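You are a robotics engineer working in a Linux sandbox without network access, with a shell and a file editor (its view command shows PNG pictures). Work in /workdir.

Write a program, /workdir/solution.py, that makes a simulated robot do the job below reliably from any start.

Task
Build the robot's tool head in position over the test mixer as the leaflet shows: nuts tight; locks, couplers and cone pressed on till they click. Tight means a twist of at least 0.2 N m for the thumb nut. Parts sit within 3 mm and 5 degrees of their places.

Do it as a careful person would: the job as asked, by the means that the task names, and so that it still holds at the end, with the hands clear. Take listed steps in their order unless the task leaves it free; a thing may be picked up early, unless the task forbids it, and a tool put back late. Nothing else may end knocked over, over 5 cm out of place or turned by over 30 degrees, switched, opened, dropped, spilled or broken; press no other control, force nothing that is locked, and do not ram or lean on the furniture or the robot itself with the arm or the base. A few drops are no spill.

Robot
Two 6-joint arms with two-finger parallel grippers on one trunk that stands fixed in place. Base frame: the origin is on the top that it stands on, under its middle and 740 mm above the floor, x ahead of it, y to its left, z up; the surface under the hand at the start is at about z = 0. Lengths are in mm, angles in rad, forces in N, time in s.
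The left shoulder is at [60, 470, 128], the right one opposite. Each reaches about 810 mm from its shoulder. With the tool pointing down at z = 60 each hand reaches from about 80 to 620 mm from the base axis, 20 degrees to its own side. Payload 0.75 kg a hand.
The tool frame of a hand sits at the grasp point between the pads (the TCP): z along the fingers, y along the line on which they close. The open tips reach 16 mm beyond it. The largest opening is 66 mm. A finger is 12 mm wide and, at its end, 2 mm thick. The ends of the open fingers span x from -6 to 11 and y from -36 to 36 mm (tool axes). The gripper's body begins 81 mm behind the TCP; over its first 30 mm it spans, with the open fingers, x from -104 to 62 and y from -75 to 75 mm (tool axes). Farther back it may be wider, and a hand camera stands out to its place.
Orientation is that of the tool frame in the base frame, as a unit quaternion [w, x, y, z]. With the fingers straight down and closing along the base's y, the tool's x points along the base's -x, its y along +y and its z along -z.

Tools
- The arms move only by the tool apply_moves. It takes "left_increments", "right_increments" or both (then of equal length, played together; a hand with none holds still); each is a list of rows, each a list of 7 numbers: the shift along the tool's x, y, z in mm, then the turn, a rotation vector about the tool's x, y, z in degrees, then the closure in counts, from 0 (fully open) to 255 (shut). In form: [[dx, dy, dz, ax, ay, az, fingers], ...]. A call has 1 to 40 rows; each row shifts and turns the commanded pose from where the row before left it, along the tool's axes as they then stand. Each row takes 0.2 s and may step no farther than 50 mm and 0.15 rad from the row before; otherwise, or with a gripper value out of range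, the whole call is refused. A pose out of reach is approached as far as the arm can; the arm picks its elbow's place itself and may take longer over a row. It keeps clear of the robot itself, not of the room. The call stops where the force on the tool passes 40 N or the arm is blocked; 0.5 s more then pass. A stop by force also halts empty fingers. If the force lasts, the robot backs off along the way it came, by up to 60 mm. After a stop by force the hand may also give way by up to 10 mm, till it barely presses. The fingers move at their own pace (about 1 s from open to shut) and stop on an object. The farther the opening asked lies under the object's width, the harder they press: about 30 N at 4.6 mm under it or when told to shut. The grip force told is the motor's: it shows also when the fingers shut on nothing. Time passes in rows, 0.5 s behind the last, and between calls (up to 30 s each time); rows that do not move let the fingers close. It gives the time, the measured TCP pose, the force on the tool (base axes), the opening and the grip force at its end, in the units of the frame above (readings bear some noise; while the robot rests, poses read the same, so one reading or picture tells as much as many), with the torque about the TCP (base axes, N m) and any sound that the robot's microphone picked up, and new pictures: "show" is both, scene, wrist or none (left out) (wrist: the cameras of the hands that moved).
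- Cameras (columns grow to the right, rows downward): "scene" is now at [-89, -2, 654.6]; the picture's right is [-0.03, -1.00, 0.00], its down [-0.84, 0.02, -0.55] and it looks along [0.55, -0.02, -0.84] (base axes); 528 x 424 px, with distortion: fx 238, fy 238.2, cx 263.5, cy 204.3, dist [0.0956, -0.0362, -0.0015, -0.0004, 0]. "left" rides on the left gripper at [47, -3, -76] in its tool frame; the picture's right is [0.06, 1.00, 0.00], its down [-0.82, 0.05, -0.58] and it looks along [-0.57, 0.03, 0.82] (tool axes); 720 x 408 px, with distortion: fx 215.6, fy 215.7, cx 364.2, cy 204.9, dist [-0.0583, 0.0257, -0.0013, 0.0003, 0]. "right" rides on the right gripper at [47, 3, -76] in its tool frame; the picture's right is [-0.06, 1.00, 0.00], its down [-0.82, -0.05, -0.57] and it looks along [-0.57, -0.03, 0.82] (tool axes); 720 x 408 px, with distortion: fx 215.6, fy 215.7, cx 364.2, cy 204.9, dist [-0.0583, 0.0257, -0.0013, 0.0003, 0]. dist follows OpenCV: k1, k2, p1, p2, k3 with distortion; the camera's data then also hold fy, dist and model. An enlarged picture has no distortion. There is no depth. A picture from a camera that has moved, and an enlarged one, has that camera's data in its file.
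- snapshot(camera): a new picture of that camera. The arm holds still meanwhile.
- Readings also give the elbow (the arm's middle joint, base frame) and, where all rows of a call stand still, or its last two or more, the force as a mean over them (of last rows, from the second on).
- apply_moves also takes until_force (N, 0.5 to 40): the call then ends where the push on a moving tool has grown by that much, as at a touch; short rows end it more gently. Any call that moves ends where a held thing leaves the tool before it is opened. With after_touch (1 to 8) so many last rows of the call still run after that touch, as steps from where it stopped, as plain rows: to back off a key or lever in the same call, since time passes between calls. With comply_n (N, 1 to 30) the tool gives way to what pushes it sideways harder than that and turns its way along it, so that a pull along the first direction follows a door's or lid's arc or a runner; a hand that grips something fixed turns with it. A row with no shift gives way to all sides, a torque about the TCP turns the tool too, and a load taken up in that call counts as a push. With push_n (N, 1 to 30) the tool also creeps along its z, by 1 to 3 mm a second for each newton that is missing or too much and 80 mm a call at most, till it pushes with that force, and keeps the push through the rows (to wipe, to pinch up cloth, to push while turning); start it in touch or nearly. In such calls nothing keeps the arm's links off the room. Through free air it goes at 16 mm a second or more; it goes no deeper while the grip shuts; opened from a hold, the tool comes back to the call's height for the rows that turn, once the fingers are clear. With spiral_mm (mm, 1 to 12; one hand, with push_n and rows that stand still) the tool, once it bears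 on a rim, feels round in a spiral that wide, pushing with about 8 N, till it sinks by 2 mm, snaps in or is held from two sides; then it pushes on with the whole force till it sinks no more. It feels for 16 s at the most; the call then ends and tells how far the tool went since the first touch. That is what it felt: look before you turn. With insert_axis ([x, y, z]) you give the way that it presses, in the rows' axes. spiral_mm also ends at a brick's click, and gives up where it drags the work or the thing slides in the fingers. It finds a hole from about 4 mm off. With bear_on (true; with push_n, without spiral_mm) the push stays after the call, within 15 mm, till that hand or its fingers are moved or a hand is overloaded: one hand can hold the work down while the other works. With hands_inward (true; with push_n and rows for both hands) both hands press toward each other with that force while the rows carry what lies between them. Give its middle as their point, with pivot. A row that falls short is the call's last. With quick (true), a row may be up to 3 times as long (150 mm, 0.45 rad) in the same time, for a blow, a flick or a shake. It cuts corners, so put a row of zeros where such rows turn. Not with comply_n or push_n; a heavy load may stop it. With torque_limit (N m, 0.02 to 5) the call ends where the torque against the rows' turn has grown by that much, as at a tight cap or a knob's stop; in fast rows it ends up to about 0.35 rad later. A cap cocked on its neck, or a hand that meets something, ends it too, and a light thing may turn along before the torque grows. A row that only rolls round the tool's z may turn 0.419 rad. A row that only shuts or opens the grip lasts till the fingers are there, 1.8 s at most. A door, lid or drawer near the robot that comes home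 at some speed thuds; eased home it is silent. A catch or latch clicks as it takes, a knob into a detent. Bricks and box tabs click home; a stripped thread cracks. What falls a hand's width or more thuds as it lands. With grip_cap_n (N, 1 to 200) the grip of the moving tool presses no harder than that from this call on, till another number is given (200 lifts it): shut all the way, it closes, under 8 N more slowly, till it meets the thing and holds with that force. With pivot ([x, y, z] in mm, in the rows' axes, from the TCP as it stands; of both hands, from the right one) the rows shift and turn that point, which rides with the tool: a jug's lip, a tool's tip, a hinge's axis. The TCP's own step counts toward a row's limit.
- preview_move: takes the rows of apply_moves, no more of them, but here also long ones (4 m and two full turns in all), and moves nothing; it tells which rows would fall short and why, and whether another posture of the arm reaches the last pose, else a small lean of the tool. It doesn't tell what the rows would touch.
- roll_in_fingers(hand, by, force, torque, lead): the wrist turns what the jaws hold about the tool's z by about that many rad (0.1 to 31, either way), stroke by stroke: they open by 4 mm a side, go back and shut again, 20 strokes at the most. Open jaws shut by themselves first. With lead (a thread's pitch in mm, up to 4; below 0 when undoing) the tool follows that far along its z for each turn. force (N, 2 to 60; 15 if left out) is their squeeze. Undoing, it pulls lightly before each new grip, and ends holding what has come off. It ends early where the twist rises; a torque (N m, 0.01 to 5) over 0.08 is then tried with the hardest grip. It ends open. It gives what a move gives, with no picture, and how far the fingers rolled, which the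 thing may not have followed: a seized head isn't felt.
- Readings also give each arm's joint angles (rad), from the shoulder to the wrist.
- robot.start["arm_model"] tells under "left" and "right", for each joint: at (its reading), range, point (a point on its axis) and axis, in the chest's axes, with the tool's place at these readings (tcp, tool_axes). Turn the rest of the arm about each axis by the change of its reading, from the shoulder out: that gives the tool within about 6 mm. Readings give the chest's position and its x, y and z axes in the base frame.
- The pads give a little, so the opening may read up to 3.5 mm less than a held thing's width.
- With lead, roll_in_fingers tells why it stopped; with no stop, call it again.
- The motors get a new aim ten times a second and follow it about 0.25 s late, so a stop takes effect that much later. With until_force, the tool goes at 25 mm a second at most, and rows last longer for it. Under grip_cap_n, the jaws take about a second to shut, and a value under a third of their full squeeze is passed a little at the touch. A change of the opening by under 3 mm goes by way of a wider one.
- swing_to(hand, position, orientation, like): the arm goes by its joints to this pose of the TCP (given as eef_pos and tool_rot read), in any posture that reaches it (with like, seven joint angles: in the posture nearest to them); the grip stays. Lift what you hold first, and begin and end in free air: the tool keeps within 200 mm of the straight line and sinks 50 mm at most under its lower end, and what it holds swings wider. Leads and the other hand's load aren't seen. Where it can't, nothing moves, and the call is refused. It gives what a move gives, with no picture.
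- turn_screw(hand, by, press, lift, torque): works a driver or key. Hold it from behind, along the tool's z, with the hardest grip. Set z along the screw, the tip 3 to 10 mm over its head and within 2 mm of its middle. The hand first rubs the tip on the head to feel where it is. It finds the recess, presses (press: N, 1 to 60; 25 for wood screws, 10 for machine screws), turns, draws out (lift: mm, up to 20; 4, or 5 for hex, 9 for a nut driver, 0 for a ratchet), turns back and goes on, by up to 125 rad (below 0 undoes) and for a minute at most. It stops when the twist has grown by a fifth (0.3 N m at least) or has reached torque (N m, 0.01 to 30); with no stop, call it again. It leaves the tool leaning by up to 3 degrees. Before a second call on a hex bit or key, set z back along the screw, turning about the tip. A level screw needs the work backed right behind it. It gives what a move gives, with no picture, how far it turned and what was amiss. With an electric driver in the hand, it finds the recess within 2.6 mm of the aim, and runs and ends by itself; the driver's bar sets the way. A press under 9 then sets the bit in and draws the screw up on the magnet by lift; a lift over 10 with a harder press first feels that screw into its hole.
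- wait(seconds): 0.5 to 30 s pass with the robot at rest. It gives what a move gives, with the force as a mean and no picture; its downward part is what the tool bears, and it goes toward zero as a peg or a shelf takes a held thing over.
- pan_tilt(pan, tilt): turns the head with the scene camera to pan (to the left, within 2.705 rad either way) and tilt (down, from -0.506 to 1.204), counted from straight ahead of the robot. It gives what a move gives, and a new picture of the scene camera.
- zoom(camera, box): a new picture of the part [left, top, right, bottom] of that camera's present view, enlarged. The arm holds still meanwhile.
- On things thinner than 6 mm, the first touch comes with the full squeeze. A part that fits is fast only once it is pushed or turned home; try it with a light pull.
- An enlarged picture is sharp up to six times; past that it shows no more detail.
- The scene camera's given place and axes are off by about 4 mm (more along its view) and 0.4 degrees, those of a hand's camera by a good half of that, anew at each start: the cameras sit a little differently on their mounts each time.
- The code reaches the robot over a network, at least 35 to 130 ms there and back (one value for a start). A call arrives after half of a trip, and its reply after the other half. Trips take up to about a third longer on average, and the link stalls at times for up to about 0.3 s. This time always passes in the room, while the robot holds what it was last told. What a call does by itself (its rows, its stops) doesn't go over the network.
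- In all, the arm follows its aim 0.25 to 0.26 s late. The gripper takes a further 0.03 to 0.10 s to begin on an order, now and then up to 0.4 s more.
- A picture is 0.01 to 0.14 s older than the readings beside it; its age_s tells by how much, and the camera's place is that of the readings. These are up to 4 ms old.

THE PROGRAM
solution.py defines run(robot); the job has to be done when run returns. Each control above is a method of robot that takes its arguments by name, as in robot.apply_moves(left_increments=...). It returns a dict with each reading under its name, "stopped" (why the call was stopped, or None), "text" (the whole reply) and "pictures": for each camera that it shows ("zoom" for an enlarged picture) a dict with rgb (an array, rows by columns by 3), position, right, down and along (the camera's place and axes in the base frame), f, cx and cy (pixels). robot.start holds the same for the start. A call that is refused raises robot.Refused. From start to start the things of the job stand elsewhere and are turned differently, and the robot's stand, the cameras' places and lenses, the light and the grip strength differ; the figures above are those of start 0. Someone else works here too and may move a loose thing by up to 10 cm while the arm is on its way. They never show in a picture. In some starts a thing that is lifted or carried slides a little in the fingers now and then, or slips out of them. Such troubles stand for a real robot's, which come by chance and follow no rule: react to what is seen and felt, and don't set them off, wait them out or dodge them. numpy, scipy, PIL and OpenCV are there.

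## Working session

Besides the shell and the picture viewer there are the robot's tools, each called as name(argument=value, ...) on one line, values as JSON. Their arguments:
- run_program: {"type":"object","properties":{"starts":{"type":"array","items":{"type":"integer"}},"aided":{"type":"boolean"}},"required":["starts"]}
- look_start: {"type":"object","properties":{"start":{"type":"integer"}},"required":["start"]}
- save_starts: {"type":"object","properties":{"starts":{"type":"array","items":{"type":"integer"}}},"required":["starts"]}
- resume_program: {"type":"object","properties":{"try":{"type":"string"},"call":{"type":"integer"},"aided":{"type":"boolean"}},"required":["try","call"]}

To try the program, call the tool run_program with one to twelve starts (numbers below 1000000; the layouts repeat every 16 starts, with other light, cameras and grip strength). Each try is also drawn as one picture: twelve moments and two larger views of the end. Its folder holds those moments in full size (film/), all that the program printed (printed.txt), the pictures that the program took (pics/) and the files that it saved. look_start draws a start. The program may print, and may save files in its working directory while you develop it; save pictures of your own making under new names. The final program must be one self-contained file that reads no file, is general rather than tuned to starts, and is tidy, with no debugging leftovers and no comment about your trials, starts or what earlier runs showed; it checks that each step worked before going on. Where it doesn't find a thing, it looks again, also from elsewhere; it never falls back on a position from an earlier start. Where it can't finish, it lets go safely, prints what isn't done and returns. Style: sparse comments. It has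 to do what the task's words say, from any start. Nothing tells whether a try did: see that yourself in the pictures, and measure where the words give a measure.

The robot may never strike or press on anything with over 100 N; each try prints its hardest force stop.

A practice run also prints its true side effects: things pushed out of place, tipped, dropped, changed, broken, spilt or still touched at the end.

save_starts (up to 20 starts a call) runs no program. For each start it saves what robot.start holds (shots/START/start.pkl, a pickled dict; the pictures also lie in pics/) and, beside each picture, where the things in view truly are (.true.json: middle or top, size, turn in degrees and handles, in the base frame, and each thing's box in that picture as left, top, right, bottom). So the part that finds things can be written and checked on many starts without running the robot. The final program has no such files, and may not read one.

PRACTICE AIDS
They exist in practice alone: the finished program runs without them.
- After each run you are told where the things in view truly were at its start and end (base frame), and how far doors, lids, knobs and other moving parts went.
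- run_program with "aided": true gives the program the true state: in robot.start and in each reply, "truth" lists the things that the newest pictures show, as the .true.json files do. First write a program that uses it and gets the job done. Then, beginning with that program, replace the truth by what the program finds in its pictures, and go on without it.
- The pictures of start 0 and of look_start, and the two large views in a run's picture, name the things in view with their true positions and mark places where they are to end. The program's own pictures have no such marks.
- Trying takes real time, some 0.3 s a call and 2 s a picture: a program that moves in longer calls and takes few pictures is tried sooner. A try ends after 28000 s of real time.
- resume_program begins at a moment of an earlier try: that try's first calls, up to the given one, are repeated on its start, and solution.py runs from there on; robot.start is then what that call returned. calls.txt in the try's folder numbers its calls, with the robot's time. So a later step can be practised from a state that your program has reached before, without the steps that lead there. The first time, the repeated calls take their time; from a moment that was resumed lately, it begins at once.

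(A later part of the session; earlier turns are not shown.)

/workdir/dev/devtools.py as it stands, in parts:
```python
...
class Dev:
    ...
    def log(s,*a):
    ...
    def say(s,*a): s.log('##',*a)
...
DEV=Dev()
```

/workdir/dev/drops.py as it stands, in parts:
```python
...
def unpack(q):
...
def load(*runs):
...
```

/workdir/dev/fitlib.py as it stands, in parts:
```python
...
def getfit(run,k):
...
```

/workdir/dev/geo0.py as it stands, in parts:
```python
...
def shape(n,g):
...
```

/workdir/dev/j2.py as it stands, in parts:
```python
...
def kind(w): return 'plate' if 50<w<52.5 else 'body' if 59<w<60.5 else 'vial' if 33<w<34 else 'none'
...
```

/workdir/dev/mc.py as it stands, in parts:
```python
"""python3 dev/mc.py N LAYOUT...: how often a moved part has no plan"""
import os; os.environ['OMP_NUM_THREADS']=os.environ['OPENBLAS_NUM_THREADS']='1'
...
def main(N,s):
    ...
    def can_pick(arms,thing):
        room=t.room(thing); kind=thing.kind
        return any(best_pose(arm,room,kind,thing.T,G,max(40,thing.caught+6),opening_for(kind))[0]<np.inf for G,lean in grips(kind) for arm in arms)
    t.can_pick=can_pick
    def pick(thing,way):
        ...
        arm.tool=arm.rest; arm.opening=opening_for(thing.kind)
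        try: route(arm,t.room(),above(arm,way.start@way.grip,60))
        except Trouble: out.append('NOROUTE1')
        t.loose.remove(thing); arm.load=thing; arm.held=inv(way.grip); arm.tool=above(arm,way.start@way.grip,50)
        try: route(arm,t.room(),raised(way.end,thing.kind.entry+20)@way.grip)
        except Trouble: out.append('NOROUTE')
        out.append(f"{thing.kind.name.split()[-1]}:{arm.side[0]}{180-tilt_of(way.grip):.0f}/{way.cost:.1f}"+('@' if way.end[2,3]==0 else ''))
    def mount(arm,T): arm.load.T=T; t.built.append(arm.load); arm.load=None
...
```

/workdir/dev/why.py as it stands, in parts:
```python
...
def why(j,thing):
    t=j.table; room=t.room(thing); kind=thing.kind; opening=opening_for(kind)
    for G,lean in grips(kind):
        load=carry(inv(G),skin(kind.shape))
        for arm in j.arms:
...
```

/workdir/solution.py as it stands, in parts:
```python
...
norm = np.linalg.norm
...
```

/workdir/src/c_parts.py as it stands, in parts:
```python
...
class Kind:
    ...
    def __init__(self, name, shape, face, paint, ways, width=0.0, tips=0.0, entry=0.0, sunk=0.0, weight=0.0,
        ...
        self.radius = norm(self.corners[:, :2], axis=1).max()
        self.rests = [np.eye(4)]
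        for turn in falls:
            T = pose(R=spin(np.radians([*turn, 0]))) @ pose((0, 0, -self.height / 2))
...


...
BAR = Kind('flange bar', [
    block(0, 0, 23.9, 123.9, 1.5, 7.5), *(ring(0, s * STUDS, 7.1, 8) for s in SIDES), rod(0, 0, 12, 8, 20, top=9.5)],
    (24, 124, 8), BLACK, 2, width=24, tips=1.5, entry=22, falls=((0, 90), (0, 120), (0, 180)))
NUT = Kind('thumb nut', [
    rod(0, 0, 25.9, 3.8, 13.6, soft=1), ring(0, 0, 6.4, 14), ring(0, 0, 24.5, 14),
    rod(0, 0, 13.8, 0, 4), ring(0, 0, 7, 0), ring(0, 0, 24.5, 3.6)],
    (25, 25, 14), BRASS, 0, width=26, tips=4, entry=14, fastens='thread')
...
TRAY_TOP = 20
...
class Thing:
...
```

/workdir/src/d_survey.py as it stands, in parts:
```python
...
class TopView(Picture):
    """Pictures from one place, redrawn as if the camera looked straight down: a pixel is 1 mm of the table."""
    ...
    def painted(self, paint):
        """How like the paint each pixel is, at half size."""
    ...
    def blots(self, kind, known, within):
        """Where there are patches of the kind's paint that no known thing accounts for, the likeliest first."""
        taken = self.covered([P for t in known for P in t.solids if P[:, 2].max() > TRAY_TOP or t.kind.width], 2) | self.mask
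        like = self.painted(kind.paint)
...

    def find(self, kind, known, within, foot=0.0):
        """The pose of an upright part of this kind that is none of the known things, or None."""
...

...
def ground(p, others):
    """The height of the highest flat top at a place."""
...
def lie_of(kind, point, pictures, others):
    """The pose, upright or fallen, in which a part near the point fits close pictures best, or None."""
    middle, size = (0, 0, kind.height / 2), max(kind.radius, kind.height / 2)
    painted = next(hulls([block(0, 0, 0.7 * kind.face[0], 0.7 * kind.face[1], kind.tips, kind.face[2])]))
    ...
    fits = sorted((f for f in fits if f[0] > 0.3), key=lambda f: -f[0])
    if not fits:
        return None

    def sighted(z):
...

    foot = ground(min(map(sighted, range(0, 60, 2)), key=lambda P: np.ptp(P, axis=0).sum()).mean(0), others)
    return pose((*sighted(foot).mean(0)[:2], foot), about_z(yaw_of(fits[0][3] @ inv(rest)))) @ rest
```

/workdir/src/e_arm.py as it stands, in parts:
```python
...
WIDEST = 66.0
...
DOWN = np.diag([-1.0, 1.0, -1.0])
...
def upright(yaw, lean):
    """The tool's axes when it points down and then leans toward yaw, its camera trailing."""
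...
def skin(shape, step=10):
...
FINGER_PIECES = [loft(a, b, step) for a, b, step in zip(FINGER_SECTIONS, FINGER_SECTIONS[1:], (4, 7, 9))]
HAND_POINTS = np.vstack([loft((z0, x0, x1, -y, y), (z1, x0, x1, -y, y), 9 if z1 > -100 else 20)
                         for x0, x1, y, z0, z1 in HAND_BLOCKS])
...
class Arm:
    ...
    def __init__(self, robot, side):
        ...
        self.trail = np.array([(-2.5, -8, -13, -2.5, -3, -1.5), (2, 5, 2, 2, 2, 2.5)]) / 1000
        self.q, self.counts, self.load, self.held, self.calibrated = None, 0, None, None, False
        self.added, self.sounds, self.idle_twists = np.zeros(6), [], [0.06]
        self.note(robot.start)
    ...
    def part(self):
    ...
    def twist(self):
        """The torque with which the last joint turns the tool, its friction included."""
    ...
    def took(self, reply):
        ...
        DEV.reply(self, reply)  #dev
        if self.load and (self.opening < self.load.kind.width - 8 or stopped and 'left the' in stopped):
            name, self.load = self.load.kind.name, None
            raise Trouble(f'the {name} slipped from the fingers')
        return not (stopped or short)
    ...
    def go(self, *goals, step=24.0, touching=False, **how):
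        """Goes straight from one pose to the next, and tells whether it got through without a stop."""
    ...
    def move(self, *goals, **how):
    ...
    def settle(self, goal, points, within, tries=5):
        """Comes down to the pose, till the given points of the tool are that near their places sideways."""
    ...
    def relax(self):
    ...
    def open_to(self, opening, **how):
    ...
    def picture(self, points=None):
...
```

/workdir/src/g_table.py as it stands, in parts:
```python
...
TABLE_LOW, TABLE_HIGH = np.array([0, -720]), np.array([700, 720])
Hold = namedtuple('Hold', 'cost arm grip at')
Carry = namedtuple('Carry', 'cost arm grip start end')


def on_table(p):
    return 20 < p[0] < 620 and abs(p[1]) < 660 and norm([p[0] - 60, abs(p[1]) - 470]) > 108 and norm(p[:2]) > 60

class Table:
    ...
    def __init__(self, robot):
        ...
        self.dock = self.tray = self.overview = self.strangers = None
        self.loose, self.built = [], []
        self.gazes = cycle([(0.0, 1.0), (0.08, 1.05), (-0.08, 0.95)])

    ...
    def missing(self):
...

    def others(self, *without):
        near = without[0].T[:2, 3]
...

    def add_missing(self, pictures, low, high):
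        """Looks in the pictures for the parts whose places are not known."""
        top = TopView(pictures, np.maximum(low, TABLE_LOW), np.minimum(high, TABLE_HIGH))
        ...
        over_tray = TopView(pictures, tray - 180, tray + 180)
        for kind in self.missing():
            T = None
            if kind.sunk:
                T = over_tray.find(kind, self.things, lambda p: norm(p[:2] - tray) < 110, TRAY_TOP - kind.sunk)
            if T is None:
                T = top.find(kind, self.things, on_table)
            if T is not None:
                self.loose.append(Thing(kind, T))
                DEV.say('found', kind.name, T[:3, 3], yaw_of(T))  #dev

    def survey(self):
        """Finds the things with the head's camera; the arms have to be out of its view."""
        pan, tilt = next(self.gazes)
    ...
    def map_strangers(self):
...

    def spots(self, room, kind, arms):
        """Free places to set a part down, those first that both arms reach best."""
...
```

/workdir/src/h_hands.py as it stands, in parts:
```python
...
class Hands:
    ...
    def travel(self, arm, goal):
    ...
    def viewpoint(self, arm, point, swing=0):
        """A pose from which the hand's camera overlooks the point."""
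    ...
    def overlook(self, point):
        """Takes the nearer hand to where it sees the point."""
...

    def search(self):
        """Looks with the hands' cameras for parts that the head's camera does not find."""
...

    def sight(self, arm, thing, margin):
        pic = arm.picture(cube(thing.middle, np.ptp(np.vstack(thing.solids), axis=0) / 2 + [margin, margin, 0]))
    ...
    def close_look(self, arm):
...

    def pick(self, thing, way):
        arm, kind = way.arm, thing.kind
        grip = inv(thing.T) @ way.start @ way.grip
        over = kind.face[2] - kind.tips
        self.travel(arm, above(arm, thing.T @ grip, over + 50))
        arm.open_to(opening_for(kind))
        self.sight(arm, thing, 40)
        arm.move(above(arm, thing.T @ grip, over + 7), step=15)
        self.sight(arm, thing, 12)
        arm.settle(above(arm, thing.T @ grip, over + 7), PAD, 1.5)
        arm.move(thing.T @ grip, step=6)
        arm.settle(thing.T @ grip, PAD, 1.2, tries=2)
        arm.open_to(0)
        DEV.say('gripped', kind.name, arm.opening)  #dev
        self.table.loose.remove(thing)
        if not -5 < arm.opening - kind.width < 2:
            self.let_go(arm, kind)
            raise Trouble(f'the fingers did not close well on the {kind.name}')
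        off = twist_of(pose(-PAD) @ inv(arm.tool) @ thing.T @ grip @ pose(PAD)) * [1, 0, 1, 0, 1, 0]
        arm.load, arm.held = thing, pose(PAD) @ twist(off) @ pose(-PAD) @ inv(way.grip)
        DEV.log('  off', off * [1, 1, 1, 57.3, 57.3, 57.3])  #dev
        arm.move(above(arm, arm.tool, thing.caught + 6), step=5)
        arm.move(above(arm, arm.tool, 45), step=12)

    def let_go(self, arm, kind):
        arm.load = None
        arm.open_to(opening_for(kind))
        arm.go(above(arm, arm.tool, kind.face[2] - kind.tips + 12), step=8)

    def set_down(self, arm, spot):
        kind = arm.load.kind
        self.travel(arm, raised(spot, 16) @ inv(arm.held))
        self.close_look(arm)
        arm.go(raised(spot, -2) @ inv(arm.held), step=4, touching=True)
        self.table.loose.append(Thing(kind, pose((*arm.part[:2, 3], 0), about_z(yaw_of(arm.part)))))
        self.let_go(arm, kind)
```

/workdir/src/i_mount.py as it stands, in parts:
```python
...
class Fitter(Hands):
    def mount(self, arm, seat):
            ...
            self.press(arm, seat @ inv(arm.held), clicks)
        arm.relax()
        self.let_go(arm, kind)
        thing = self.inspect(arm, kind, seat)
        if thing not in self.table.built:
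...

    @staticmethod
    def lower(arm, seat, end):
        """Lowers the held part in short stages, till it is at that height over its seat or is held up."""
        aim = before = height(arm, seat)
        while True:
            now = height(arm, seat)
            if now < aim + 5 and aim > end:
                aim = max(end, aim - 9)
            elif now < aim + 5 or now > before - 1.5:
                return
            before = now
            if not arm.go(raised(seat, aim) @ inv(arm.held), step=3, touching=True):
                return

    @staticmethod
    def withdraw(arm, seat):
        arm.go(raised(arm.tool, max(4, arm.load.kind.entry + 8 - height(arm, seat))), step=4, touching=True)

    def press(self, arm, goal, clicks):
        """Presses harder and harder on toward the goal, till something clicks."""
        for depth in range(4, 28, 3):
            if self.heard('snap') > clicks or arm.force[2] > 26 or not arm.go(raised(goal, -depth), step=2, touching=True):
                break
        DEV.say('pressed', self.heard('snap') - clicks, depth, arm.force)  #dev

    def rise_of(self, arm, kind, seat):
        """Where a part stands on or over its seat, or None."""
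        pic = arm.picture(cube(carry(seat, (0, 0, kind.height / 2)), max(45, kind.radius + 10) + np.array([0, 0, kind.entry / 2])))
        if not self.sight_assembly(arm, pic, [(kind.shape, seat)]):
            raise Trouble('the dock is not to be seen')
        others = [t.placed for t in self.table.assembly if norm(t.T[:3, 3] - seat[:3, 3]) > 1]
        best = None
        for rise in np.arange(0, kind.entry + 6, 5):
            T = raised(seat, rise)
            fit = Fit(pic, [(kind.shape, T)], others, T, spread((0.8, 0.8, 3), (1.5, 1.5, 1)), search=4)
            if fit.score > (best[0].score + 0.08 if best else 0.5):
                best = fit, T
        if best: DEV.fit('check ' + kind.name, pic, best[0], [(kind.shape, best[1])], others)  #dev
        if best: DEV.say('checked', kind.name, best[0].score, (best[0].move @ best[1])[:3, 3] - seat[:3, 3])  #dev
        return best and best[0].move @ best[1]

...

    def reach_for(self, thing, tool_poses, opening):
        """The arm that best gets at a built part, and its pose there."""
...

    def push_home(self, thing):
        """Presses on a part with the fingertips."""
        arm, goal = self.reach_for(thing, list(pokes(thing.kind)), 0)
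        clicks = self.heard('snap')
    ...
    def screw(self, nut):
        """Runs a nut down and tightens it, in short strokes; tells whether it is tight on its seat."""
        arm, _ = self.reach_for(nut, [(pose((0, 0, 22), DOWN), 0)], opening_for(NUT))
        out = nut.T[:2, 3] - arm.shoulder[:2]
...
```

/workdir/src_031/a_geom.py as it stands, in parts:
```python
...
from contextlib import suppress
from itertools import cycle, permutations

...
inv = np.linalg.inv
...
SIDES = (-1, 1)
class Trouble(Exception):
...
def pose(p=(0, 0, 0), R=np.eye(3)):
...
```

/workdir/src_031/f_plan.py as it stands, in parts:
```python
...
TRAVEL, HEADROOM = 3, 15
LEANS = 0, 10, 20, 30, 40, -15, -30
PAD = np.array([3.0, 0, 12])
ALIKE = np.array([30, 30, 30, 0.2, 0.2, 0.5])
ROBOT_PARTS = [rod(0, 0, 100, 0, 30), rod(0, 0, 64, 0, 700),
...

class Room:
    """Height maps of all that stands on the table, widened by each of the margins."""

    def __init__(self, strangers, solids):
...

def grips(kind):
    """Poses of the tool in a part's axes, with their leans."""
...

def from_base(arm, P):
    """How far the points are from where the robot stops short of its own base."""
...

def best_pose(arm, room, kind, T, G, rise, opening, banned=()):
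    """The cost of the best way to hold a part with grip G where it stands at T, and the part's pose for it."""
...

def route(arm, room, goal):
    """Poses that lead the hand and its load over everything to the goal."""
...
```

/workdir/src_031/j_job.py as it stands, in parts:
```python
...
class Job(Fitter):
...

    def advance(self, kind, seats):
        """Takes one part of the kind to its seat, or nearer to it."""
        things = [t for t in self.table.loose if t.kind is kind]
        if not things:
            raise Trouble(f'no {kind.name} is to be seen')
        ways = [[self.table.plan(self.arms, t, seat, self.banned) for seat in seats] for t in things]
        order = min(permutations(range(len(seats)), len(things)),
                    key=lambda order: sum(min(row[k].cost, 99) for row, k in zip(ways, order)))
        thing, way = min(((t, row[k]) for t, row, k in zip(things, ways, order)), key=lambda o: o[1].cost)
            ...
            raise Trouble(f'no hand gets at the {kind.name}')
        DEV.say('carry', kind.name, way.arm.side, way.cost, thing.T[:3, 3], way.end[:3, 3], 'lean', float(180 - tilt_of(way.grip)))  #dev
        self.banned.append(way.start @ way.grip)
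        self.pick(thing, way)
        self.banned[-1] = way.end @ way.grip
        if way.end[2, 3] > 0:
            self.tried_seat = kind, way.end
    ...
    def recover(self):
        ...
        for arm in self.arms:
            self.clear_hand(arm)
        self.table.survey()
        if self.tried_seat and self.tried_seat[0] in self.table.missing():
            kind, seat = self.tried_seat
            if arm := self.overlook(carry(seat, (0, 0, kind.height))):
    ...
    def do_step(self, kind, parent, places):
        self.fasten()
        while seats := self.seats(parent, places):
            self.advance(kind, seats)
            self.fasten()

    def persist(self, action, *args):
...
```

View /workdir/m.png

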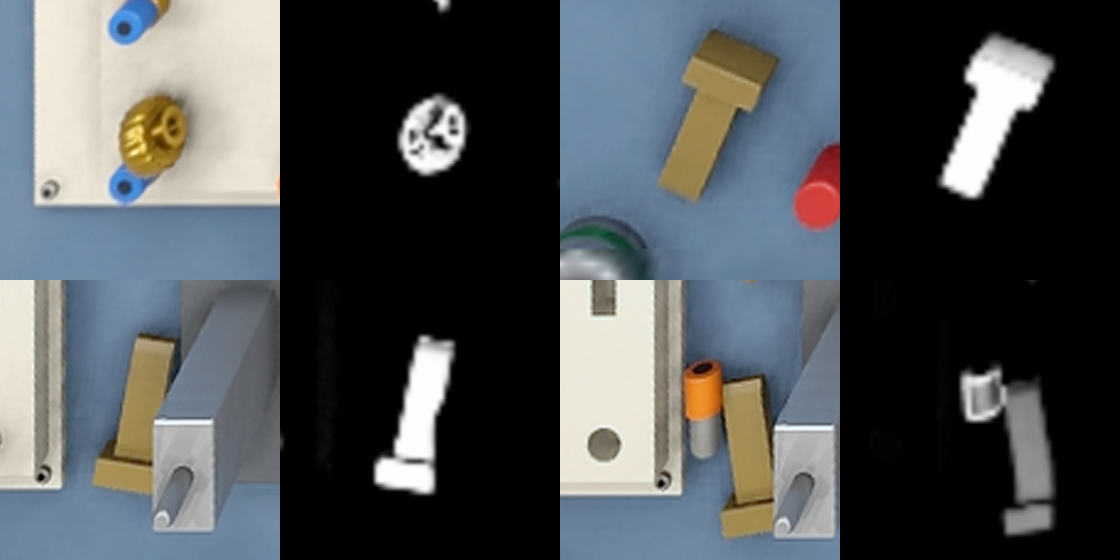

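```bash
cd /workdir; python3 - <<'E'
s=open('src/d_survey.py').read()
a=s.index("        taken = self.covered([P for t in known for P in t.solids if P"); b=s.index("    def find(self")
s=s[:a]+'''        solids = [P for t in known for P in t.solids if t.kind.width or P[:, 2].max() > TRAY_TOP + 1]
        like = self.painted(kind.paint)
        like = cv2.blur(like * cv2.resize(np.float32(~self.covered(solids, 2) & ~self.mask), like.shape[::-1]), (3, 3))
        count, labels, stats, centres = cv2.connectedComponentsWithStats(np.uint8(like > 0.5))
        area, face = 4 * stats[:, 4], kind.face[0] * kind.face[1]
        sized = [i for i in range(1, count) if 0.12 * face < area[i] < 4 * kind.radius * max(kind.height, 2 * kind.radius)]
        sized.sort(key=lambda i: -like[labels == i].mean() * min(1, area[i] / face) ** 0.5)
        places = [self.on_level(2 * centres[i] + 0.5, min(kind.face[0], 30) / 2) for i in sized]
        return [p for p in places if within(p)][:3]

'''+s[b:]
open('src/d_survey.py','w').write(s)
E
export MALLOC_TRIM_THRESHOLD_=1000000000 MALLOC_MMAP_THRESHOLD_=1000000000; cd dev
cat > blot2.py <<'E'
from drops import *
for i,d in enumerate(load('032_start0','032_start3')):
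    k=KINDS[d['name']]; p=d['p']
    known=[Thing(KINDS[n],T) for n,T in d['things'] if n in KINDS]
    top=TopView([unpack(q) for q in d['head']],ROOM_LOW,ROOM_HIGH); B=top.blots(k,known,on_table)
    print(i,k.name.split()[-1],len(B),[j for j,b in enumerate(B) if norm(b[:2]-p[:2])<20+max(k.radius,k.height/2)*0.6],end='; ')
E
python3 blot2.py; cat > lie_up.py <<'E'
from fitlib import *
import re
out=[]; DEV.log=lambda *a: out.append(a[2])
KINDS={v.name:v for v in globals().values() if isinstance(v,Kind)}
for name in sys.argv[1].split(','):
  for run in sys.argv[2:]:
    ks=[int(m) for m in re.findall(r'fit#(\d+) '+r'\w+ '+name+' 0',open(f'/workdir/runs/{run}/dev.txt').read().replace('held ','held_').replace('check ','check_'))]
    for k in ks[::2]:
        pic,F=getfit(run,k); kind=KINDS[F['name']] if F['name'] in KINDS else None
        if kind is None: continue
        T=F['move']@F['things'][0][1]
        if T[2,3]>15: continue
        out.clear(); R=lie_of(kind,T[:3,3]+[3,3,8],[pic],F['others'])
        print(run[4:],k,name,*out,None if R is None else round(tilt_of(R)),flush=True)
E
echo; python3 lie_up.py nut,lock 031_start11 031_start9 031_start12 028_start3 028_start5
```

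```text
0 plate 2 [0]; 1 vial 1 [0]; 2 finger 2 []; 3 finger 3 [0]; 4 nut 2 [0]; 5 nut 3 [2]; 6 lock 1 [0]; 7 lock 2 [1]; 8 coupler 1 [0]; 9 sensor 1 [0]; 10 sensor 2 [1]; 11 plate 3 [0]; 12 bar 2 [0]; 13 finger 3 [0]; 14 finger 3 [1]; 15 nut 2 [0]; 16 nut 3 [1]; 17 lock 1 [0]; 18 lock 2 [1]; 19 sleeve 3 [0]; 20 sleeve 3 [1]; 21 coupler 0 []; 22 coupler 0 []; 23 sensor 1 [0]; 24 sensor 2 [1]; 
start11 166 nut 1.15/0.76/0 0.00/0.35/90 0.62/0.59/180 0
start11 174 nut 1.67/0.77/0 0.00/0.30/90 0.86/0.59/180 0
start11 176 nut 1.11/0.66/0 0.36/0.51/90 1.52/0.69/180 180
start11 184 nut 1.10/0.79/1 0.14/0.49/91 1.31/0.78/179 180
start11 201 nut 1.38/0.85/0 0.00/0.38/88 0.80/0.64/180 0
start11 205 nut 1.61/0.76/0 0.00/0.27/90 0.69/0.56/180 0
start9 150 nut 1.20/0.82/0 0.09/0.48/89 0.74/0.65/180 0
start9 163 nut 1.31/0.85/0 0.00/0.41/90 0.74/0.64/180 0
start12 161 nut 1.22/0.83/1 0.06/0.47/91 0.76/0.65/180 0
start12 174 nut 1.40/0.85/0 0.11/0.48/90 0.82/0.65/180 0
start12 178 nut 1.67/0.77/0 0.21/0.49/90 1.09/0.62/180 0
start3 159 nut 1.36/0.84/0 0.11/0.48/90 0.82/0.65/180 0
start3 163 nut 1.69/0.78/0 0.02/0.45/90 1.04/0.62/180 0
start3 176 nut 1.82/0.89/0 0.00/0.37/90 0.89/0.62/180 0
start3 178 nut 1.35/0.85/1 0.08/0.47/91 0.84/0.66/180 0
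start5 177 nut 1.25/0.79/0 0.00/0.33/90 0.58/0.58/180 0
start5 190 nut 1.22/0.83/1 0.00/0.35/90 0.64/0.62/180 0
start11 64 lock 0.93/0.86/1 0.17/0.51/90 0.59/0.66/179 0
start11 73 lock 1.05/0.92/0 0.33/0.59/90 0.66/0.69/180 0
start9 56 lock 0.71/0.76/1 0.39/0.60/90 0.61/0.65/179 0
start9 65 lock 1.01/0.90/2 0.30/0.56/90 0.65/0.69/178 0
start12 60 lock 0.91/0.81/1 0.33/0.57/90 0.54/0.63/179 0
start12 70 lock 0.99/0.89/2 0.41/0.62/90 0.66/0.69/178 0
start3 65 lock 1.02/0.86/1 0.36/0.57/90 0.63/0.66/179 0
start3 74 lock 0.91/0.88/2 0.42/0.64/91 0.62/0.69/178 0
start5 54 lock 0.98/0.85/2 0.17/0.52/90 0.43/0.59/179 0
start5 63 lock 1.10/0.88/1 0.17/0.52/89 0.71/0.68/179 0
```

```bash
cd /workdir; python3 - <<'E'
def sub(f,a,b,n=1):
    s=open(f).read(); assert s.count(a)>=1,(f,a); open(f,'w').write(s.replace(a,b) if n==0 else s.replace(a,b,n))
def cut(f,a,b,new):
    s=open(f).read(); i=s.index(a); j=s.index(b,i) if b else len(s); open(f,'w').write(s[:i]+new+s[j:])
f='src/d_survey.py'
sub(f,"np.uint8(like > 0.5))","np.uint8(like > 0.4))")
sub(f,"if 0.12 * face < area[i]","if 0.1 * face < area[i]")
sub(f,"    if not fits:\n        return None\n","    if len(fits) < min(2, len(pictures)):\n        return None\n")
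sub(f,'''    foot = ground(min(map(sighted, range(0, 60, 2)), key=lambda P: np.ptp(P, axis=0).sum()).mean(0), others)
    return pose((*sighted(foot).mean(0)[:2], foot), about_z(yaw_of(fits[0][3] @ inv(rest)))) @ rest
''','''    foot = ground(min(map(sighted, range(0, 60, 2)), key=lambda P: np.ptp(P, axis=0).sum()).mean(0), others)
    if np.ptp(sighted(foot), axis=0).max() > 15:
        return None
    return pose((*sighted(foot).mean(0)[:2], foot), about_z(yaw_of(fits[0][3] @ inv(rest)))) @ rest
''')
f='src/c_parts.py'
sub(f,"        self.rests = [np.eye(4)]\n","        self.size, self.rests = max(self.radius, self.height / 2), [np.eye(4)]\n")
f='src/d_survey.py'
sub(f,"middle, size = (0, 0, kind.height / 2), max(kind.radius, kind.height / 2)","middle, size = (0, 0, kind.height / 2), kind.size")

f='src/e_arm.py'
sub(f,"        self.q, self.counts, self.load, self.held, self.calibrated = None, 0, None, None, False\n",
      "        self.q = self.load = self.grip = self.held = self.lost = None\n        self.counts, self.calibrated = 0, False\n")
sub(f,'''self.opening < self.load.kind.width - 8 or stopped and 'left the' in stopped):
            name, self.load = self.load.kind.name, None
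            raise Trouble(f'the {name} slipped from the fingers')''','''self.opening < self.grip.width - 8 or stopped and 'left the' in stopped):
            self.lost, self.load = self.load.kind, None
            raise Trouble(f'the {self.lost.name} slipped from the fingers')''')

f='src/f_plan.py'
sub(f,"LEANS = 0, 10, 20, 30, 40, -15, -30\n","LEANS = 0, 10, 20, 30, 40, -15, -30\nSTEEP_LEANS = 0, 20, 45, 50, 55, -20, -35, -40\n")
sub(f,'''

class Room:''','''

# The tool's pose in a part's axes, the part's width there, and how far it stands over the fingertips.
Grip = namedtuple('Grip', 'T width over')
Hold = namedtuple('Hold', 'cost arm grip at')
Carry = namedtuple('Carry', 'cost arm grip start end')
NO_WAY = Carry(np.inf, None, None, None, None)


class Room:''')
cut(f,"def grips(kind):","def from_base",'''def tips_at(W, z):
    return raised(W, z - carry(W, FINGER_PIECES[0])[:, 2].min())


def grips(kind):
    """Ways to hold an upright part."""
    pad = PAD * [0.2, 1, 1] if kind.fastens == 'thread' else PAD
    own = cKDTree(skin(kind.shape, 4))
    for lean in LEANS:
        for yaw in ((0,), (90, -90), (90,))[kind.ways]:
            G = tips_at(pose(R=upright(yaw, lean)) @ pose(-pad), kind.tips)
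            if own.query(carry(G, HAND_POINTS))[0].min() > 6:
                yield Grip(G, kind.width, kind.face[2] - kind.tips)


def peg_grips():
    """Ways to hold the bar by its peg."""
    return [Grip(tips_at(pose(R=upright(yaw, lean)) @ pose(-PAD), 9.5), 11.5, BAR.height - 9.5)
            for lean in LEANS for yaw in range(0, 180, 20)]


def side_grips(kind, T):
    """Ways to hold a fallen part so that it can be turned about the line on which the fingers close."""
    centre, heights = carry(T, (0, 0, (kind.tips + kind.face[2]) / 2)), carry(T, kind.corners)[:, 2]
    for axis, width in enumerate(kind.face[:2]) if kind.ways else [(1, kind.width)]:
        yaw = np.degrees(np.arctan2(T[1, axis], T[0, axis]))
        for side, lean in product(SIDES, STEEP_LEANS) if abs(T[2, axis]) < 0.2 and width < WIDEST else ():
            W = pose(centre, upright(yaw + 90 * side, lean)) @ pose(-PAD)
            tips = max(heights.min() + 1.5, carry(W, FINGER_PIECES[0])[:, 2].min())
            yield Grip(inv(T) @ tips_at(W, tips), width, heights.max() - tips)


def pokes(kind):
    """Poses of the tool that put the shut fingertips on a round part's top."""
    return [Grip(pose((-0.15 * kind.face[0] * np.sign(lean), 0, kind.height), upright(0, lean)) @ pose((-4, 0, -16.5)), 0, 0)
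            for lean in LEANS]


def opening_for(grip):
    return min(WIDEST, grip.width + 11) if grip.width else 0


''')
cut(f,"def best_pose(","def route(",'''def hold(arm, room, kind, T, grip, rise, leaning=0.2, banned=()):
    """The best way to hold a part with this grip where it stands at T; at is the part's pose for it."""
    G, opening, load = grip.T, opening_for(grip), carry(inv(grip.T), skin(kind.shape))
    options = [P for P in (T @ turn for turn in turns(kind)) if abs((P @ G)[2, 1]) < 0.2 and (P @ G)[2, 2] < -0.5]
    costs = [posture_cost(arm, P @ G) + leaning * ((180 - tilt_of(P @ G)) / 15) ** 2
             + sum(4 for B in banned if norm(twist_of(inv(B) @ P @ G) / ALIKE) < 1) for P in options]
    best = Hold(np.inf, arm, grip, None)
    for i in np.argsort(costs):
        if costs[i] < best.cost:
            cost = costs[i] + room_cost(arm, room, options[i] @ G, opening, load, rise)
            if cost < best.cost:
                best = Hold(cost, arm, grip, options[i])
    return best


def cheapest(ways):
    return min(ways, key=lambda way: way.cost, default=NO_WAY)


def best_carry(starts, ends):
    return cheapest(Carry(a.cost + b.cost, a.arm, a.grip, a.at, b.at) for a, b in zip(starts, ends))


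''')
sub('src/a_geom.py',"from itertools import cycle, permutations","from itertools import cycle, permutations, product")

f='src/g_table.py'
sub(f,'''Hold = namedtuple('Hold', 'cost arm grip at')
Carry = namedtuple('Carry', 'cost arm grip start end')
''','')
sub(f,"def on_table(p):\n    return 20 < p[0] < 620 and","def on_table(p, far=620):\n    return 20 < p[0] < far and")
sub(f,"        self.loose, self.built = [], []\n","        self.loose, self.built, self.seen, self.fallen = [], [], [], set()\n")
cut(f,"    def others(self","    def add_missing",'''    def around(self, p, *without):
        return [t.placed for t in self.things if t not in without and norm(t.T[:2, 3] - p[:2]) < 150 + t.kind.radius]

    def others(self, *without):
        return self.around(without[0].T[:3, 3], *without)

''')
sub(f,'''"""Looks in the pictures for the parts whose places are not known."""''','''"""Looks in the pictures for upright parts whose places are not known, and gives the view from above."""''')
sub(f,"        for kind in self.missing():\n            T = None\n","        for kind in [kind for kind in self.missing() if kind not in self.fallen]:\n            T = None\n")
sub(f,'''                DEV.say('found', kind.name, T[:3, 3], yaw_of(T))  #dev

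    def survey''','''                DEV.say('found', kind.name, T[:3, 3], yaw_of(T))  #dev
        return top

    def survey''')
cut(f,"    def spots(self",None,'''    @staticmethod
    def spots(room, kind, arms, rest=np.eye(4)):
        """Free places to set a part down, those first that the arms reach best."""
        foot = skin(kind.shape)
        yaws = range(0, 360, 45) if abs(rest[2, 2]) < 0.9 or kind.ways == 1 else range(0, 180, 45) if kind.ways else (0,)
        places = [pose((x, y, 0), about_z(yaw)) @ rest for x in range(110, 440, 25) for y in range(-400, 401, 25) for yaw in yaws]
        free = [T for T in places if not room.under(TRAVEL, carry(T, foot)).any()]
        return sorted(free, key=lambda T: max(abs(norm(T[:2, 3] - arm.shoulder[:2]) - 330) for arm in arms)
                      + max(0, 165 - norm(T[:2, 3])))

    def spot_for(self, arm):
        """A free place for the part in this hand."""
        kind, room = arm.load.kind, self.room()
        for rest in kind.rests:
            for spot in self.spots(room, kind, [arm], rest):
                put = hold(arm, room, kind, spot, arm.grip._replace(T=inv(arm.held)), 40, 0)
                if put.cost < 5:
                    return put.at
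        raise Trouble(f'there is no room for the {kind.name}')

    def plan(self, arms, thing, seat, banned):
        """The cheapest way to carry an upright thing to its seat, or else to a free spot from where it gets there."""
        kind, room = thing.kind, self.room(thing)

        def holds(T, choices, rise=40, leaning=0.2):
            return [hold(arm, room, kind, T, grip, rise, leaning, banned) for arm, grip in choices]

        choices = firsts = list(product(arms, grips(kind)))
        picks = holds(thing.T, choices, max(40, thing.caught + 6))
        puts = holds(seat, choices, kind.entry + 4, 200 if kind.fastens == 'thread' else 0.8)
        best = best_carry(picks, puts)
        DEV.log('  plan', kind.name, 'picks', np.array([h.cost for h in picks]), 'puts', np.array([h.cost for h in puts]))  #dev
        if kind is BAR and cheapest(picks).cost > 8:
            more = sorted(holds(thing.T, product(arms, peg_grips())), key=lambda h: h.cost)[:8]
            picks, firsts = picks + more, choices + [(h.arm, h.grip) for h in more]
        first, second = cheapest(picks), cheapest(puts)
        least = first.cost + second.cost + 3
        if best.cost > least + 1:
            for spot in self.spots(room, kind, [first.arm, second.arm])[:40]:
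                stops = holds(spot, firsts)
                leg = best_carry(picks, stops)
                best = cheapest([best, leg._replace(cost=leg.cost + best_carry(stops, puts).cost + 3)])
                if best.cost < least + 1:
                    break
        return best

    def plan_turn(self, arms, thing, banned):
        """The cheapest way to stand a fallen thing up, or else to lay it where that can be done."""
        kind, room = thing.kind, self.room(thing)

        def picks_at(T):
            picks = [hold(arm, room, kind, T, grip, 40, 0.05, banned) for arm, grip in product(arms, side_grips(kind, T))]
            return [h for h in picks if h.cost < np.inf]

        def carry_to(spot, picks):
            return best_carry(picks, [hold(h.arm, room, kind, spot, h.grip, 40, 0.05, banned) for h in picks])

        picks = picks_at(thing.T)
        if not picks:
            return NO_WAY
        arm = cheapest(picks).arm
        stands = [T for one in arms for T in self.spots(room, kind, [one])[:24:4]]
        best = cheapest(carry_to(T, picks) for T in stands)
        lies = [T for rest in kind.rests if abs(rest[2, 2]) < 0.2 for T in self.spots(room, kind, [arm], rest)[:200:3]]
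        for spot in lies:
            if best.cost < 9:
                break
            leg = carry_to(spot, picks)
            if leg.cost + 4 < best.cost and (seconds := picks_at(leg.end)):
                rest_of_way = cheapest(carry_to(T, seconds) for T in stands[::3])
                best = cheapest([best, leg._replace(cost=leg.cost + rest_of_way.cost + 3)])
        return best
''')

f='src/h_hands.py'
cut(f,"    def search(self):","    def sight(self",'''    def examine(self, kind, point):
        """Looks at a place from several sides, and notes a part of the kind that is there, however it lies."""
        table, arm, pictures = self.table, self.arms[int(point[1] > 0)], []
        for swing in (-50, 0, 50):
            goal = self.viewpoint(arm, point, swing)
            if goal is not None:
                self.travel(arm, goal)
                arm.open_to(WIDEST)
                pictures.append(arm.picture(cube(point, kind.size + 30)))
        table.loose = [t for t in table.loose if t.kind is not kind or norm(t.middle - point) > 1]
        T = lie_of(kind, point, pictures, table.around(point)) if pictures else None
        DEV.say('examined', kind.name, point, *(() if T is None else (float(tilt_of(T)), T[:3, 3], T[:3, 2])))  #dev
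        if T is not None and all(norm(t.middle - Thing(kind, T).middle) > 10 for t in table.things if t.kind is kind):
            table.loose.append(Thing(kind, T))
            table.map_strangers()

    def search(self):
        """Looks with the hands' cameras for parts that the head's camera does not find, or that may have fallen."""
        table, examined = self.table, []

        def follow_up(top):
            for kind in table.fallen.intersection(table.missing()):
                for p in top.blots(kind, table.things, lambda p: on_table(p, 660)):
                    if kind in table.missing() and all(k is not kind or norm(p - q) > 25 for k, q in examined):
                        examined.append((kind, p))
                        self.examine(kind, p)

        follow_up(table.overview)
        behind_dock = carry(table.dock.T, [(90, -100, 0), (90, 100, 0)])
        for point in *behind_dock, *(np.array([x, y, 0.0]) for y in (-250, -500, 250, 500, 0) for x in (420, 200)):
            if table.missing() and (arm := self.overlook(point)):
                follow_up(table.add_missing([arm.picture()], point[:2] - 220, point[:2] + 220))
                table.map_strangers()
        table.fallen.update(table.missing())

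''')
cut(f,"    def pick(self",None,'''    def pick(self, thing, way):
        arm, kind, over = way.arm, thing.kind, way.grip.over
        place = inv(thing.T) @ way.start @ way.grip.T
        self.travel(arm, above(arm, thing.T @ place, over + 50))
        arm.grip = way.grip
        arm.open_to(opening_for(way.grip))
        self.sight(arm, thing, 40)
        arm.move(above(arm, thing.T @ place, over + 7), step=15)
        self.sight(arm, thing, 12)
        arm.settle(above(arm, thing.T @ place, over + 7), PAD, 1.5)
        arm.move(thing.T @ place, step=6)
        arm.settle(thing.T @ place, PAD, 1.2, tries=2)
        arm.open_to(0)
        DEV.say('gripped', kind.name, arm.opening)  #dev
        self.table.loose.remove(thing)
        if not -5 < arm.opening - way.grip.width < 2:
            self.let_go(arm)
            raise Trouble(f'the fingers did not close well on the {kind.name}')
        off = twist_of(pose(-PAD) @ inv(arm.tool) @ thing.T @ place @ pose(PAD)) * [1, 0, 1, 0, 1, 0]
        arm.load, arm.held = thing, pose(PAD) @ twist(off) @ pose(-PAD) @ inv(way.grip.T)
        DEV.log('  off', off * [1, 1, 1, 57.3, 57.3, 57.3])  #dev
        arm.move(above(arm, arm.tool, thing.caught + 6), step=5)
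        arm.move(above(arm, arm.tool, 45), step=12)

    @staticmethod
    def let_go(arm):
        arm.relax()
        arm.load = None
        arm.open_to(opening_for(arm.grip))
        arm.go(above(arm, arm.tool, arm.grip.over + 12), step=8)

    def set_down(self, arm, spot):
        self.travel(arm, raised(spot, 16) @ inv(arm.held))
        self.close_look(arm)
        arm.settle(raised(spot, 8) @ inv(arm.held), PAD, 3, tries=1)
        arm.go(raised(spot, -2) @ inv(arm.held), step=4, touching=True)
        thing = Thing(arm.load.kind, pose((*(arm.part - spot)[:2, 3], 0)) @ spot)
        self.table.loose.append(thing)
        self.let_go(arm)
        return thing

    def reach_for(self, thing, choices):
        """The arm that best gets at a part with one of these grips, and its pose there."""
        room = self.table.room(thing)
        best = cheapest(hold(arm, room, thing.kind, thing.T, grip, 10, 1) for arm, grip in product(self.arms, choices))
        if best.cost == np.inf:
            raise Trouble(f'no hand gets at the {thing.kind.name}')
        return best.arm, best.at @ best.grip.T

    def tip_over(self, thing):
        """Pushes a long part that lies on its side over onto its foot."""
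        kind, T = thing.kind, thing.T
        toward = -T[:2, 2] if abs(T[2, 2]) < 0.9 else T[:2, 0]
        frame = pose(T[:3, 3], about_z(np.degrees(np.arctan2(toward[1], toward[0]))))
        P = carry(inv(frame) @ T, kind.corners)
        level = P[:, 2].max() - 9
        start = P[P[:, 2] > level, 0].min() - 18, 0, level
        arm, goal = self.reach_for(thing, [
            Grip(inv(T) @ frame @ pose(start, upright(yaw, lean)) @ pose((-4, 0, -16)), 9, 0)
            for yaw in (0, 180) for lean in (0, 15, -15)])
        place = inv(T) @ goal
        self.travel(arm, raised(goal, 50))
        arm.open_to(20)
        self.sight(arm, thing, 40)
        arm.settle(thing.T @ place, PAD, 2, tries=2)
        push = (thing.T[:3, 3] - carry(arm.tool, (4, 0, 16))) * [1, 1, 0]
        push /= norm(push)
        arm.go(pose(push * (24 + 0.6 * kind.face[0])) @ arm.tool, step=3, touching=True)
        arm.go(raised(arm.tool, 60), step=10)
        thing.T = pose((*(thing.T[:3, 3] + push * kind.face[0] / 2)[:2], 0), about_z(yaw_of(T)))
''')

f='src/i_mount.py'
sub(f,"        arm.relax()\n        self.let_go(arm, kind)\n","        self.let_go(arm)\n")
sub(f,"        if T is None:\n            return None\n        rise =","        if T is None:\n            self.table.fallen.add(kind)\n            return None\n        rise =")
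cut(f,"    def reach_for(self","    def push_home","")
sub(f,"self.reach_for(thing, list(pokes(thing.kind)), 0)","self.reach_for(thing, pokes(thing.kind))")
sub(f,"self.reach_for(nut, [(pose((0, 0, 22), DOWN), 0)], opening_for(NUT))","self.reach_for(nut, [Grip(pose((0, 0, 22), DOWN), NUT.width, 0)])")

f='src/j_job.py'
sub(f,'''        if not things:
            raise Trouble(f'no {kind.name} is to be seen')
''','''        if not things:
            raise Trouble(f'no {kind.name} is to be seen')
        if fallen := [t for t in things if t.toppled]:
            return self.stand_up(fallen[0])
''')
sub(f,"float(180 - tilt_of(way.grip))","float(180 - tilt_of(way.grip.T))")
sub(f,"way.start @ way.grip)","way.start @ way.grip.T)")
sub(f,"way.end @ way.grip\n","way.end @ way.grip.T\n")
sub(f,"    def advance(self",'''    def stand_up(self, thing):
        """Turns a fallen part toward upright, and looks how it then lies."""
        way = self.table.plan_turn(self.arms, thing, self.banned)
        if way.cost < np.inf:
            DEV.say('turn', thing.kind.name, way.arm.side, way.cost, way.end[:3, 3], float(tilt_of(way.end)), 'leans', *(float(180 - tilt_of(T @ way.grip.T)) for T in (way.start, way.end)))  #dev
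            self.banned.append(way.start @ way.grip.T)
            self.pick(thing, way)
            self.banned[-1] = way.end @ way.grip.T
            thing = self.set_down(way.arm, way.end)
            self.banned.pop()
        elif thing.kind.face[1] > WIDEST:
            self.tip_over(thing)
        else:
            raise Trouble(f'no hand gets at the {thing.kind.name}')
        self.examine(thing.kind, thing.middle)

    def advance(self''')
sub(f,"            self.clear_hand(arm)\n        self.table.survey()\n","            self.clear_hand(arm)\n            self.table.fallen.add(arm.lost)\n        self.table.survey()\n")
sub(f,'''        while seats := self.seats(parent, places):
            self.advance(kind, seats)
            self.fasten()
''','''        for _ in range(10):
            if not (seats := self.seats(parent, places)):
                return
            self.advance(kind, seats)
            self.fasten()
        raise Trouble(f'the {kind.name} does not get to its seat')
''')
E
grep -n "best_pose\|opening_for" src/*.py | cut -c1-170; python3 dev/build.py
```

```text
src/f_plan.py:100:def opening_for(grip):
src/f_plan.py:156:    G, opening, load = grip.T, opening_for(grip), carry(inv(grip.T), skin(kind.shape))
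src/h_hands.py:135:        arm.open_to(opening_for(way.grip))
src/h_hands.py:158:        arm.open_to(opening_for(arm.grip))
src/i_mount.py:160:        arm.open_to(opening_for(NUT))
src/i_mount.py:202:        arm.open_to(opening_for(NUT))
1990 lines
```

```bash
cd /workdir; python3 - <<'E'
s=open('dev/mc.py').read()
s=s.replace("return any(best_pose(arm,room,kind,thing.T,G,max(40,thing.caught+6),opening_for(kind))[0]<np.inf for G,lean in grips(kind) for arm in arms)","return any(hold(arm,room,kind,thing.T,g,max(40,thing.caught+6)).cost<np.inf for g in [*grips(kind),*(peg_grips() if kind is BAR else [])] for arm in arms)")
s=s.replace("way.start@way.grip","way.start@way.grip.T").replace("inv(way.grip)","inv(way.grip.T)").replace("+20)@way.grip)","+20)@way.grip.T)").replace("tilt_of(way.grip)","tilt_of(way.grip.T)")
s=s.replace("+('@' if way.end[2,3]==0 else ''))","+('@' if way.end[2,3]==0 else '')+('PEG' if way.grip.width==11.5 else ''))")
open('dev/mc.py','w').write(s)
s=open('dev/why.py').read()
s=s.replace("    for G,lean in grips(kind):\n","    for G,w,_ in (side_grips(kind,thing.T) if thing.toppled else [*grips(kind),*(peg_grips() if kind is BAR else [])]):\n        opening=w+11; lean=round(180-tilt_of(thing.T@G))\n")
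open('dev/why.py','w').write(s)
E
export MALLOC_TRIM_THRESHOLD_=1000000000 MALLOC_MMAP_THRESHOLD_=1000000000; (python3 dev/mc.py 12 8 1 9 > /tmp/a.txt 2>&1 &) ; python3 dev/mc.py 12 0 5 14 > /tmp/b.txt 2>&1; sleep 20; cat /tmp/a.txt /tmp/b.txt | cut -c1-700
```

```text
Traceback (most recent call last):
  File "/workdir/dev/mc.py", line 49, in <module>
    for s in sys.argv[2:]: main(int(sys.argv[1]),int(s))
                           ~~~~^^^^^^^^^^^^^^^^^^^^^^^^^
  File "/workdir/dev/mc.py", line 14, in main
    rng=np.random.default_rng(s); j=make(RUN[s]); t=j.table; out=[]; t0=time.time(); bad=[]; n=[0]
                                    ~~~~^^^^^^^^
  File "/workdir/dev/mc.py", line 12, in make
    j=Job(r); DEV.load(j,f'/workdir/runs/{run}/state_{k}.pkl',j_job.__dict__); return j
              ~~~~~~~~^^^^^^^^^^^^^^^^^^^^^^^^^^^^^^^^^^^^^^^^^^^^^^^^^^^^^^^
  File "/workdir/dev/devtools.py", line 54, in load
    d=U(open(path,'rb')).load()
  File "/workdir/dev/devtools.py", line 52, in persistent_load
    if p[1] not in made: made[p[1]]=t=G['Thing'](kinds[p[2]],None); t.fast=True; t.__dict__.update(p[3])
                                      ~~~~~~~~~~^^^^^^^^^^^^^^^^^^
  File "/workdir/src/c_parts.py", line 100, in __init__
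    self.cov = spread((3, 3, 0), (0, 0, 1.5 if kind.ways or self.toppled else 0))
                                                            ^^^^^^^^^^^^
  File "/workdir/src/c_parts.py", line 105, in toppled
    return tilt_of(self.T) > 40
           ~~~~~~~^^^^^^^^
  File "/workdir/src/a_geom.py", line 55, in tilt_of
    return np.degrees(np.arccos(np.clip(T[2, 2], -1, 1)))
                                        ~^^^^^^
TypeError: 'NoneType' object is not subscriptable
Traceback (most recent call last):
  File "/workdir/dev/mc.py", line 49, in <module>
    for s in sys.argv[2:]: main(int(sys.argv[1]),int(s))
                           ~~~~^^^^^^^^^^^^^^^^^^^^^^^^^
  File "/workdir/dev/mc.py", line 14, in main
    rng=np.random.default_rng(s); j=make(RUN[s]); t=j.table; out=[]; t0=time.time(); bad=[]; n=[0]
                                    ~~~~^^^^^^^^
  File "/workdir/dev/mc.py", line 12, in make
    j=Job(r); DEV.load(j,f'/workdir/runs/{run}/state_{k}.pkl',j_job.__dict__); return j
              ~~~~~~~~^^^^^^^^^^^^^^^^^^^^^^^^^^^^^^^^^^^^^^^^^^^^^^^^^^^^^^^
  File "/workdir/dev/devtools.py", line 54, in load
    d=U(open(path,'rb')).load()
  File "/workdir/dev/devtools.py", line 52, in persistent_load
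    if p[1] not in made: made[p[1]]=t=G['Thing'](kinds[p[2]],None); t.fast=True; t.__dict__.update(p[3])
                                      ~~~~~~~~~~^^^^^^^^^^^^^^^^^^
  File "/workdir/src/c_parts.py", line 100, in __init__
    self.cov = spread((3, 3, 0), (0, 0, 1.5 if kind.ways or self.toppled else 0))
                                                            ^^^^^^^^^^^^
  File "/workdir/src/c_parts.py", line 105, in toppled
    return tilt_of(self.T) > 40
           ~~~~~~~^^^^^^^^
  File "/workdir/src/a_geom.py", line 55, in tilt_of
    return np.degrees(np.arccos(np.clip(T[2, 2], -1, 1)))
                                        ~^^^^^^
TypeError: 'NoneType' object is not subscriptable
```

```bash
cd /workdir; sed -i "s/G\['Thing'\](kinds\[p\[2\]\],None)/G['Thing'](kinds[p[2]],np.eye(4))/" dev/devtools.py
export MALLOC_TRIM_THRESHOLD_=1000000000 MALLOC_MMAP_THRESHOLD_=1000000000; python3 dev/mc.py 12 8 1 9 > /tmp/a.txt 2>&1 & python3 dev/mc.py 12 0 5 14 > /tmp/b.txt 2>&1; wait; cat /tmp/a.txt /tmp/b.txt | cut -c1-700
```

```text
8 [283. -93.] 41 s vial:r10/1.2 plate:l0/5.8@ plate:r0/0.2 finger:r0/0.9 finger:r0/1.2 lock:r0/1.3 lock:r10/5.4 body:r20/2.1 sensor:r0/0.5 sensor:r0/0.8 coupler:r0/0.5 coupler:r0/0.6 sleeve:l20/2.9 sleeve:l10/4.0@ sleeve:r0/0.8 bar:l30/8.5@PEG bar:r0/0.7 nut:r0/1.2 nut:r30/10.5@ nut:r0/0.5 cone:r0/0.8
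  BAD 6 of 178 [('carrier plate', [55.0, -148.0], 180, 1), ('flange bar', [611.0, 65.0], -22, 13), ('flange bar', [620.0, 66.0], -25, 13), ('flange bar', [615.0, -6.0], 1, 13), ('flange bar', [614.0, 8.0], -1, 13), ('flange bar', [612.0, 49.0], 2, 13)]
1 [286. -97.] 35 s vial:r10/0.6 plate:l0/3.4@ plate:r0/0.2 finger:r0/0.9 finger:r0/1.2 lock:r0/1.2 lock:r0/1.4 body:l0/3.3@ body:r0/0.2 sensor:r0/0.5 sensor:r0/0.8 coupler:r0/0.5 coupler:r0/0.6 sleeve:l20/2.7 sleeve:l0/3.7@ sleeve:r0/0.7 bar:l20/5.4@ bar:r0/0.2 nut:r0/2.1 nut:r30/6.3@ nut:r0/0.5 cone:r0/1.5
  BAD 2 of 187 [('carrier plate', [91.0, 1.0], 179, 1), ('carrier plate', [93.0, -25.0], -175, 1)]
9 [286. -52.] 31 s vial:r10/0.5 plate:l0/3.3@ plate:r0/0.2 finger:r0/0.8 finger:r15/2.2 lock:r0/1.2 lock:r10/5.8 body:l20/3.6 sensor:r0/0.5 sensor:r10/1.1 coupler:r0/0.6 coupler:r0/0.7 sleeve:l10/1.3 sleeve:l0/3.8@ sleeve:r0/0.7 NO HAND GETS AT THE FLANGE BAR nut:r0/0.7 nut:r0/6.9 cone:r0/1.3
  BAD 5 of 143 [('carrier plate', [419.0, 188.0], -8, 1), ('carrier plate', [253.0, 215.0], 9, 1), ('carrier plate', [83.0, 63.0], -162, 1), ('carrier plate', [80.0, -37.0], 158, 1), ('carrier plate', [78.0, 69.0], -166, 1)]
0 [287. -46.] 51 s vial:l10/1.1 plate:l0/3.4@ plate:r0/0.2 finger:r0/0.8 finger:r15/2.2 lock:r0/0.8 lock:r15/3.3 body:l20/2.7 sensor:r0/0.5 sensor:r10/1.1 coupler:r0/0.6 coupler:r0/1.0 sleeve:l10/1.2 sleeve:l15/8.3@ sleeve:r0/0.7 bar:l20/2.7 nut:r0/1.0 nut:r0/4.4 cone:r0/1.2
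  BAD 2 of 150 [('carrier plate', [332.0, 280.0], -2, 1), ('carrier plate', [188.0, 50.0], 174, 1)]
5 [ 293. -154.] 36 s vial:r0/0.3 plate:l0/3.5@ plate:r0/0.2 finger:r0/1.0 finger:r0/1.2 lock:r0/0.7 lock:r20/6.7 body:l0/3.3@ body:r0/0.2 sensor:r0/0.5 sensor:r0/0.8 coupler:r0/0.5 coupler:r0/0.7 sleeve:l0/3.7@ sleeve:r0/0.7 sleeve:l0/3.8@ sleeve:r0/0.7 bar:l20/4.8@ bar:r0/0.2 nut:r0/0.8 nut:r0/1.2 cone:r0/1.1
  BAD 4 of 189 [('carrier plate', [295.0, 105.0], -20, 1), ('carrier plate', [155.0, 67.0], -166, 1), ('carrier plate', [74.0, -66.0], 166, 1), ('gripper body', [90.0, -21.0], -4, 6)]
14 [297.   2.] 30 s vial:l0/0.4 plate:l0/1.0 finger:r10/1.3 finger:r15/2.1 lock:r15/2.4 lock:r20/3.6 body:l10/0.8 sensor:r10/1.1 sensor:r20/2.6 coupler:r0/1.2 coupler:r10/1.5 sleeve:l0/0.8 sleeve:l20/4.1 bar:l10/1.4 nut:r0/1.7 nut:r0/4.6@ nut:l0/0.9 cone:r10/1.7
  BAD 0 of 142 []
```

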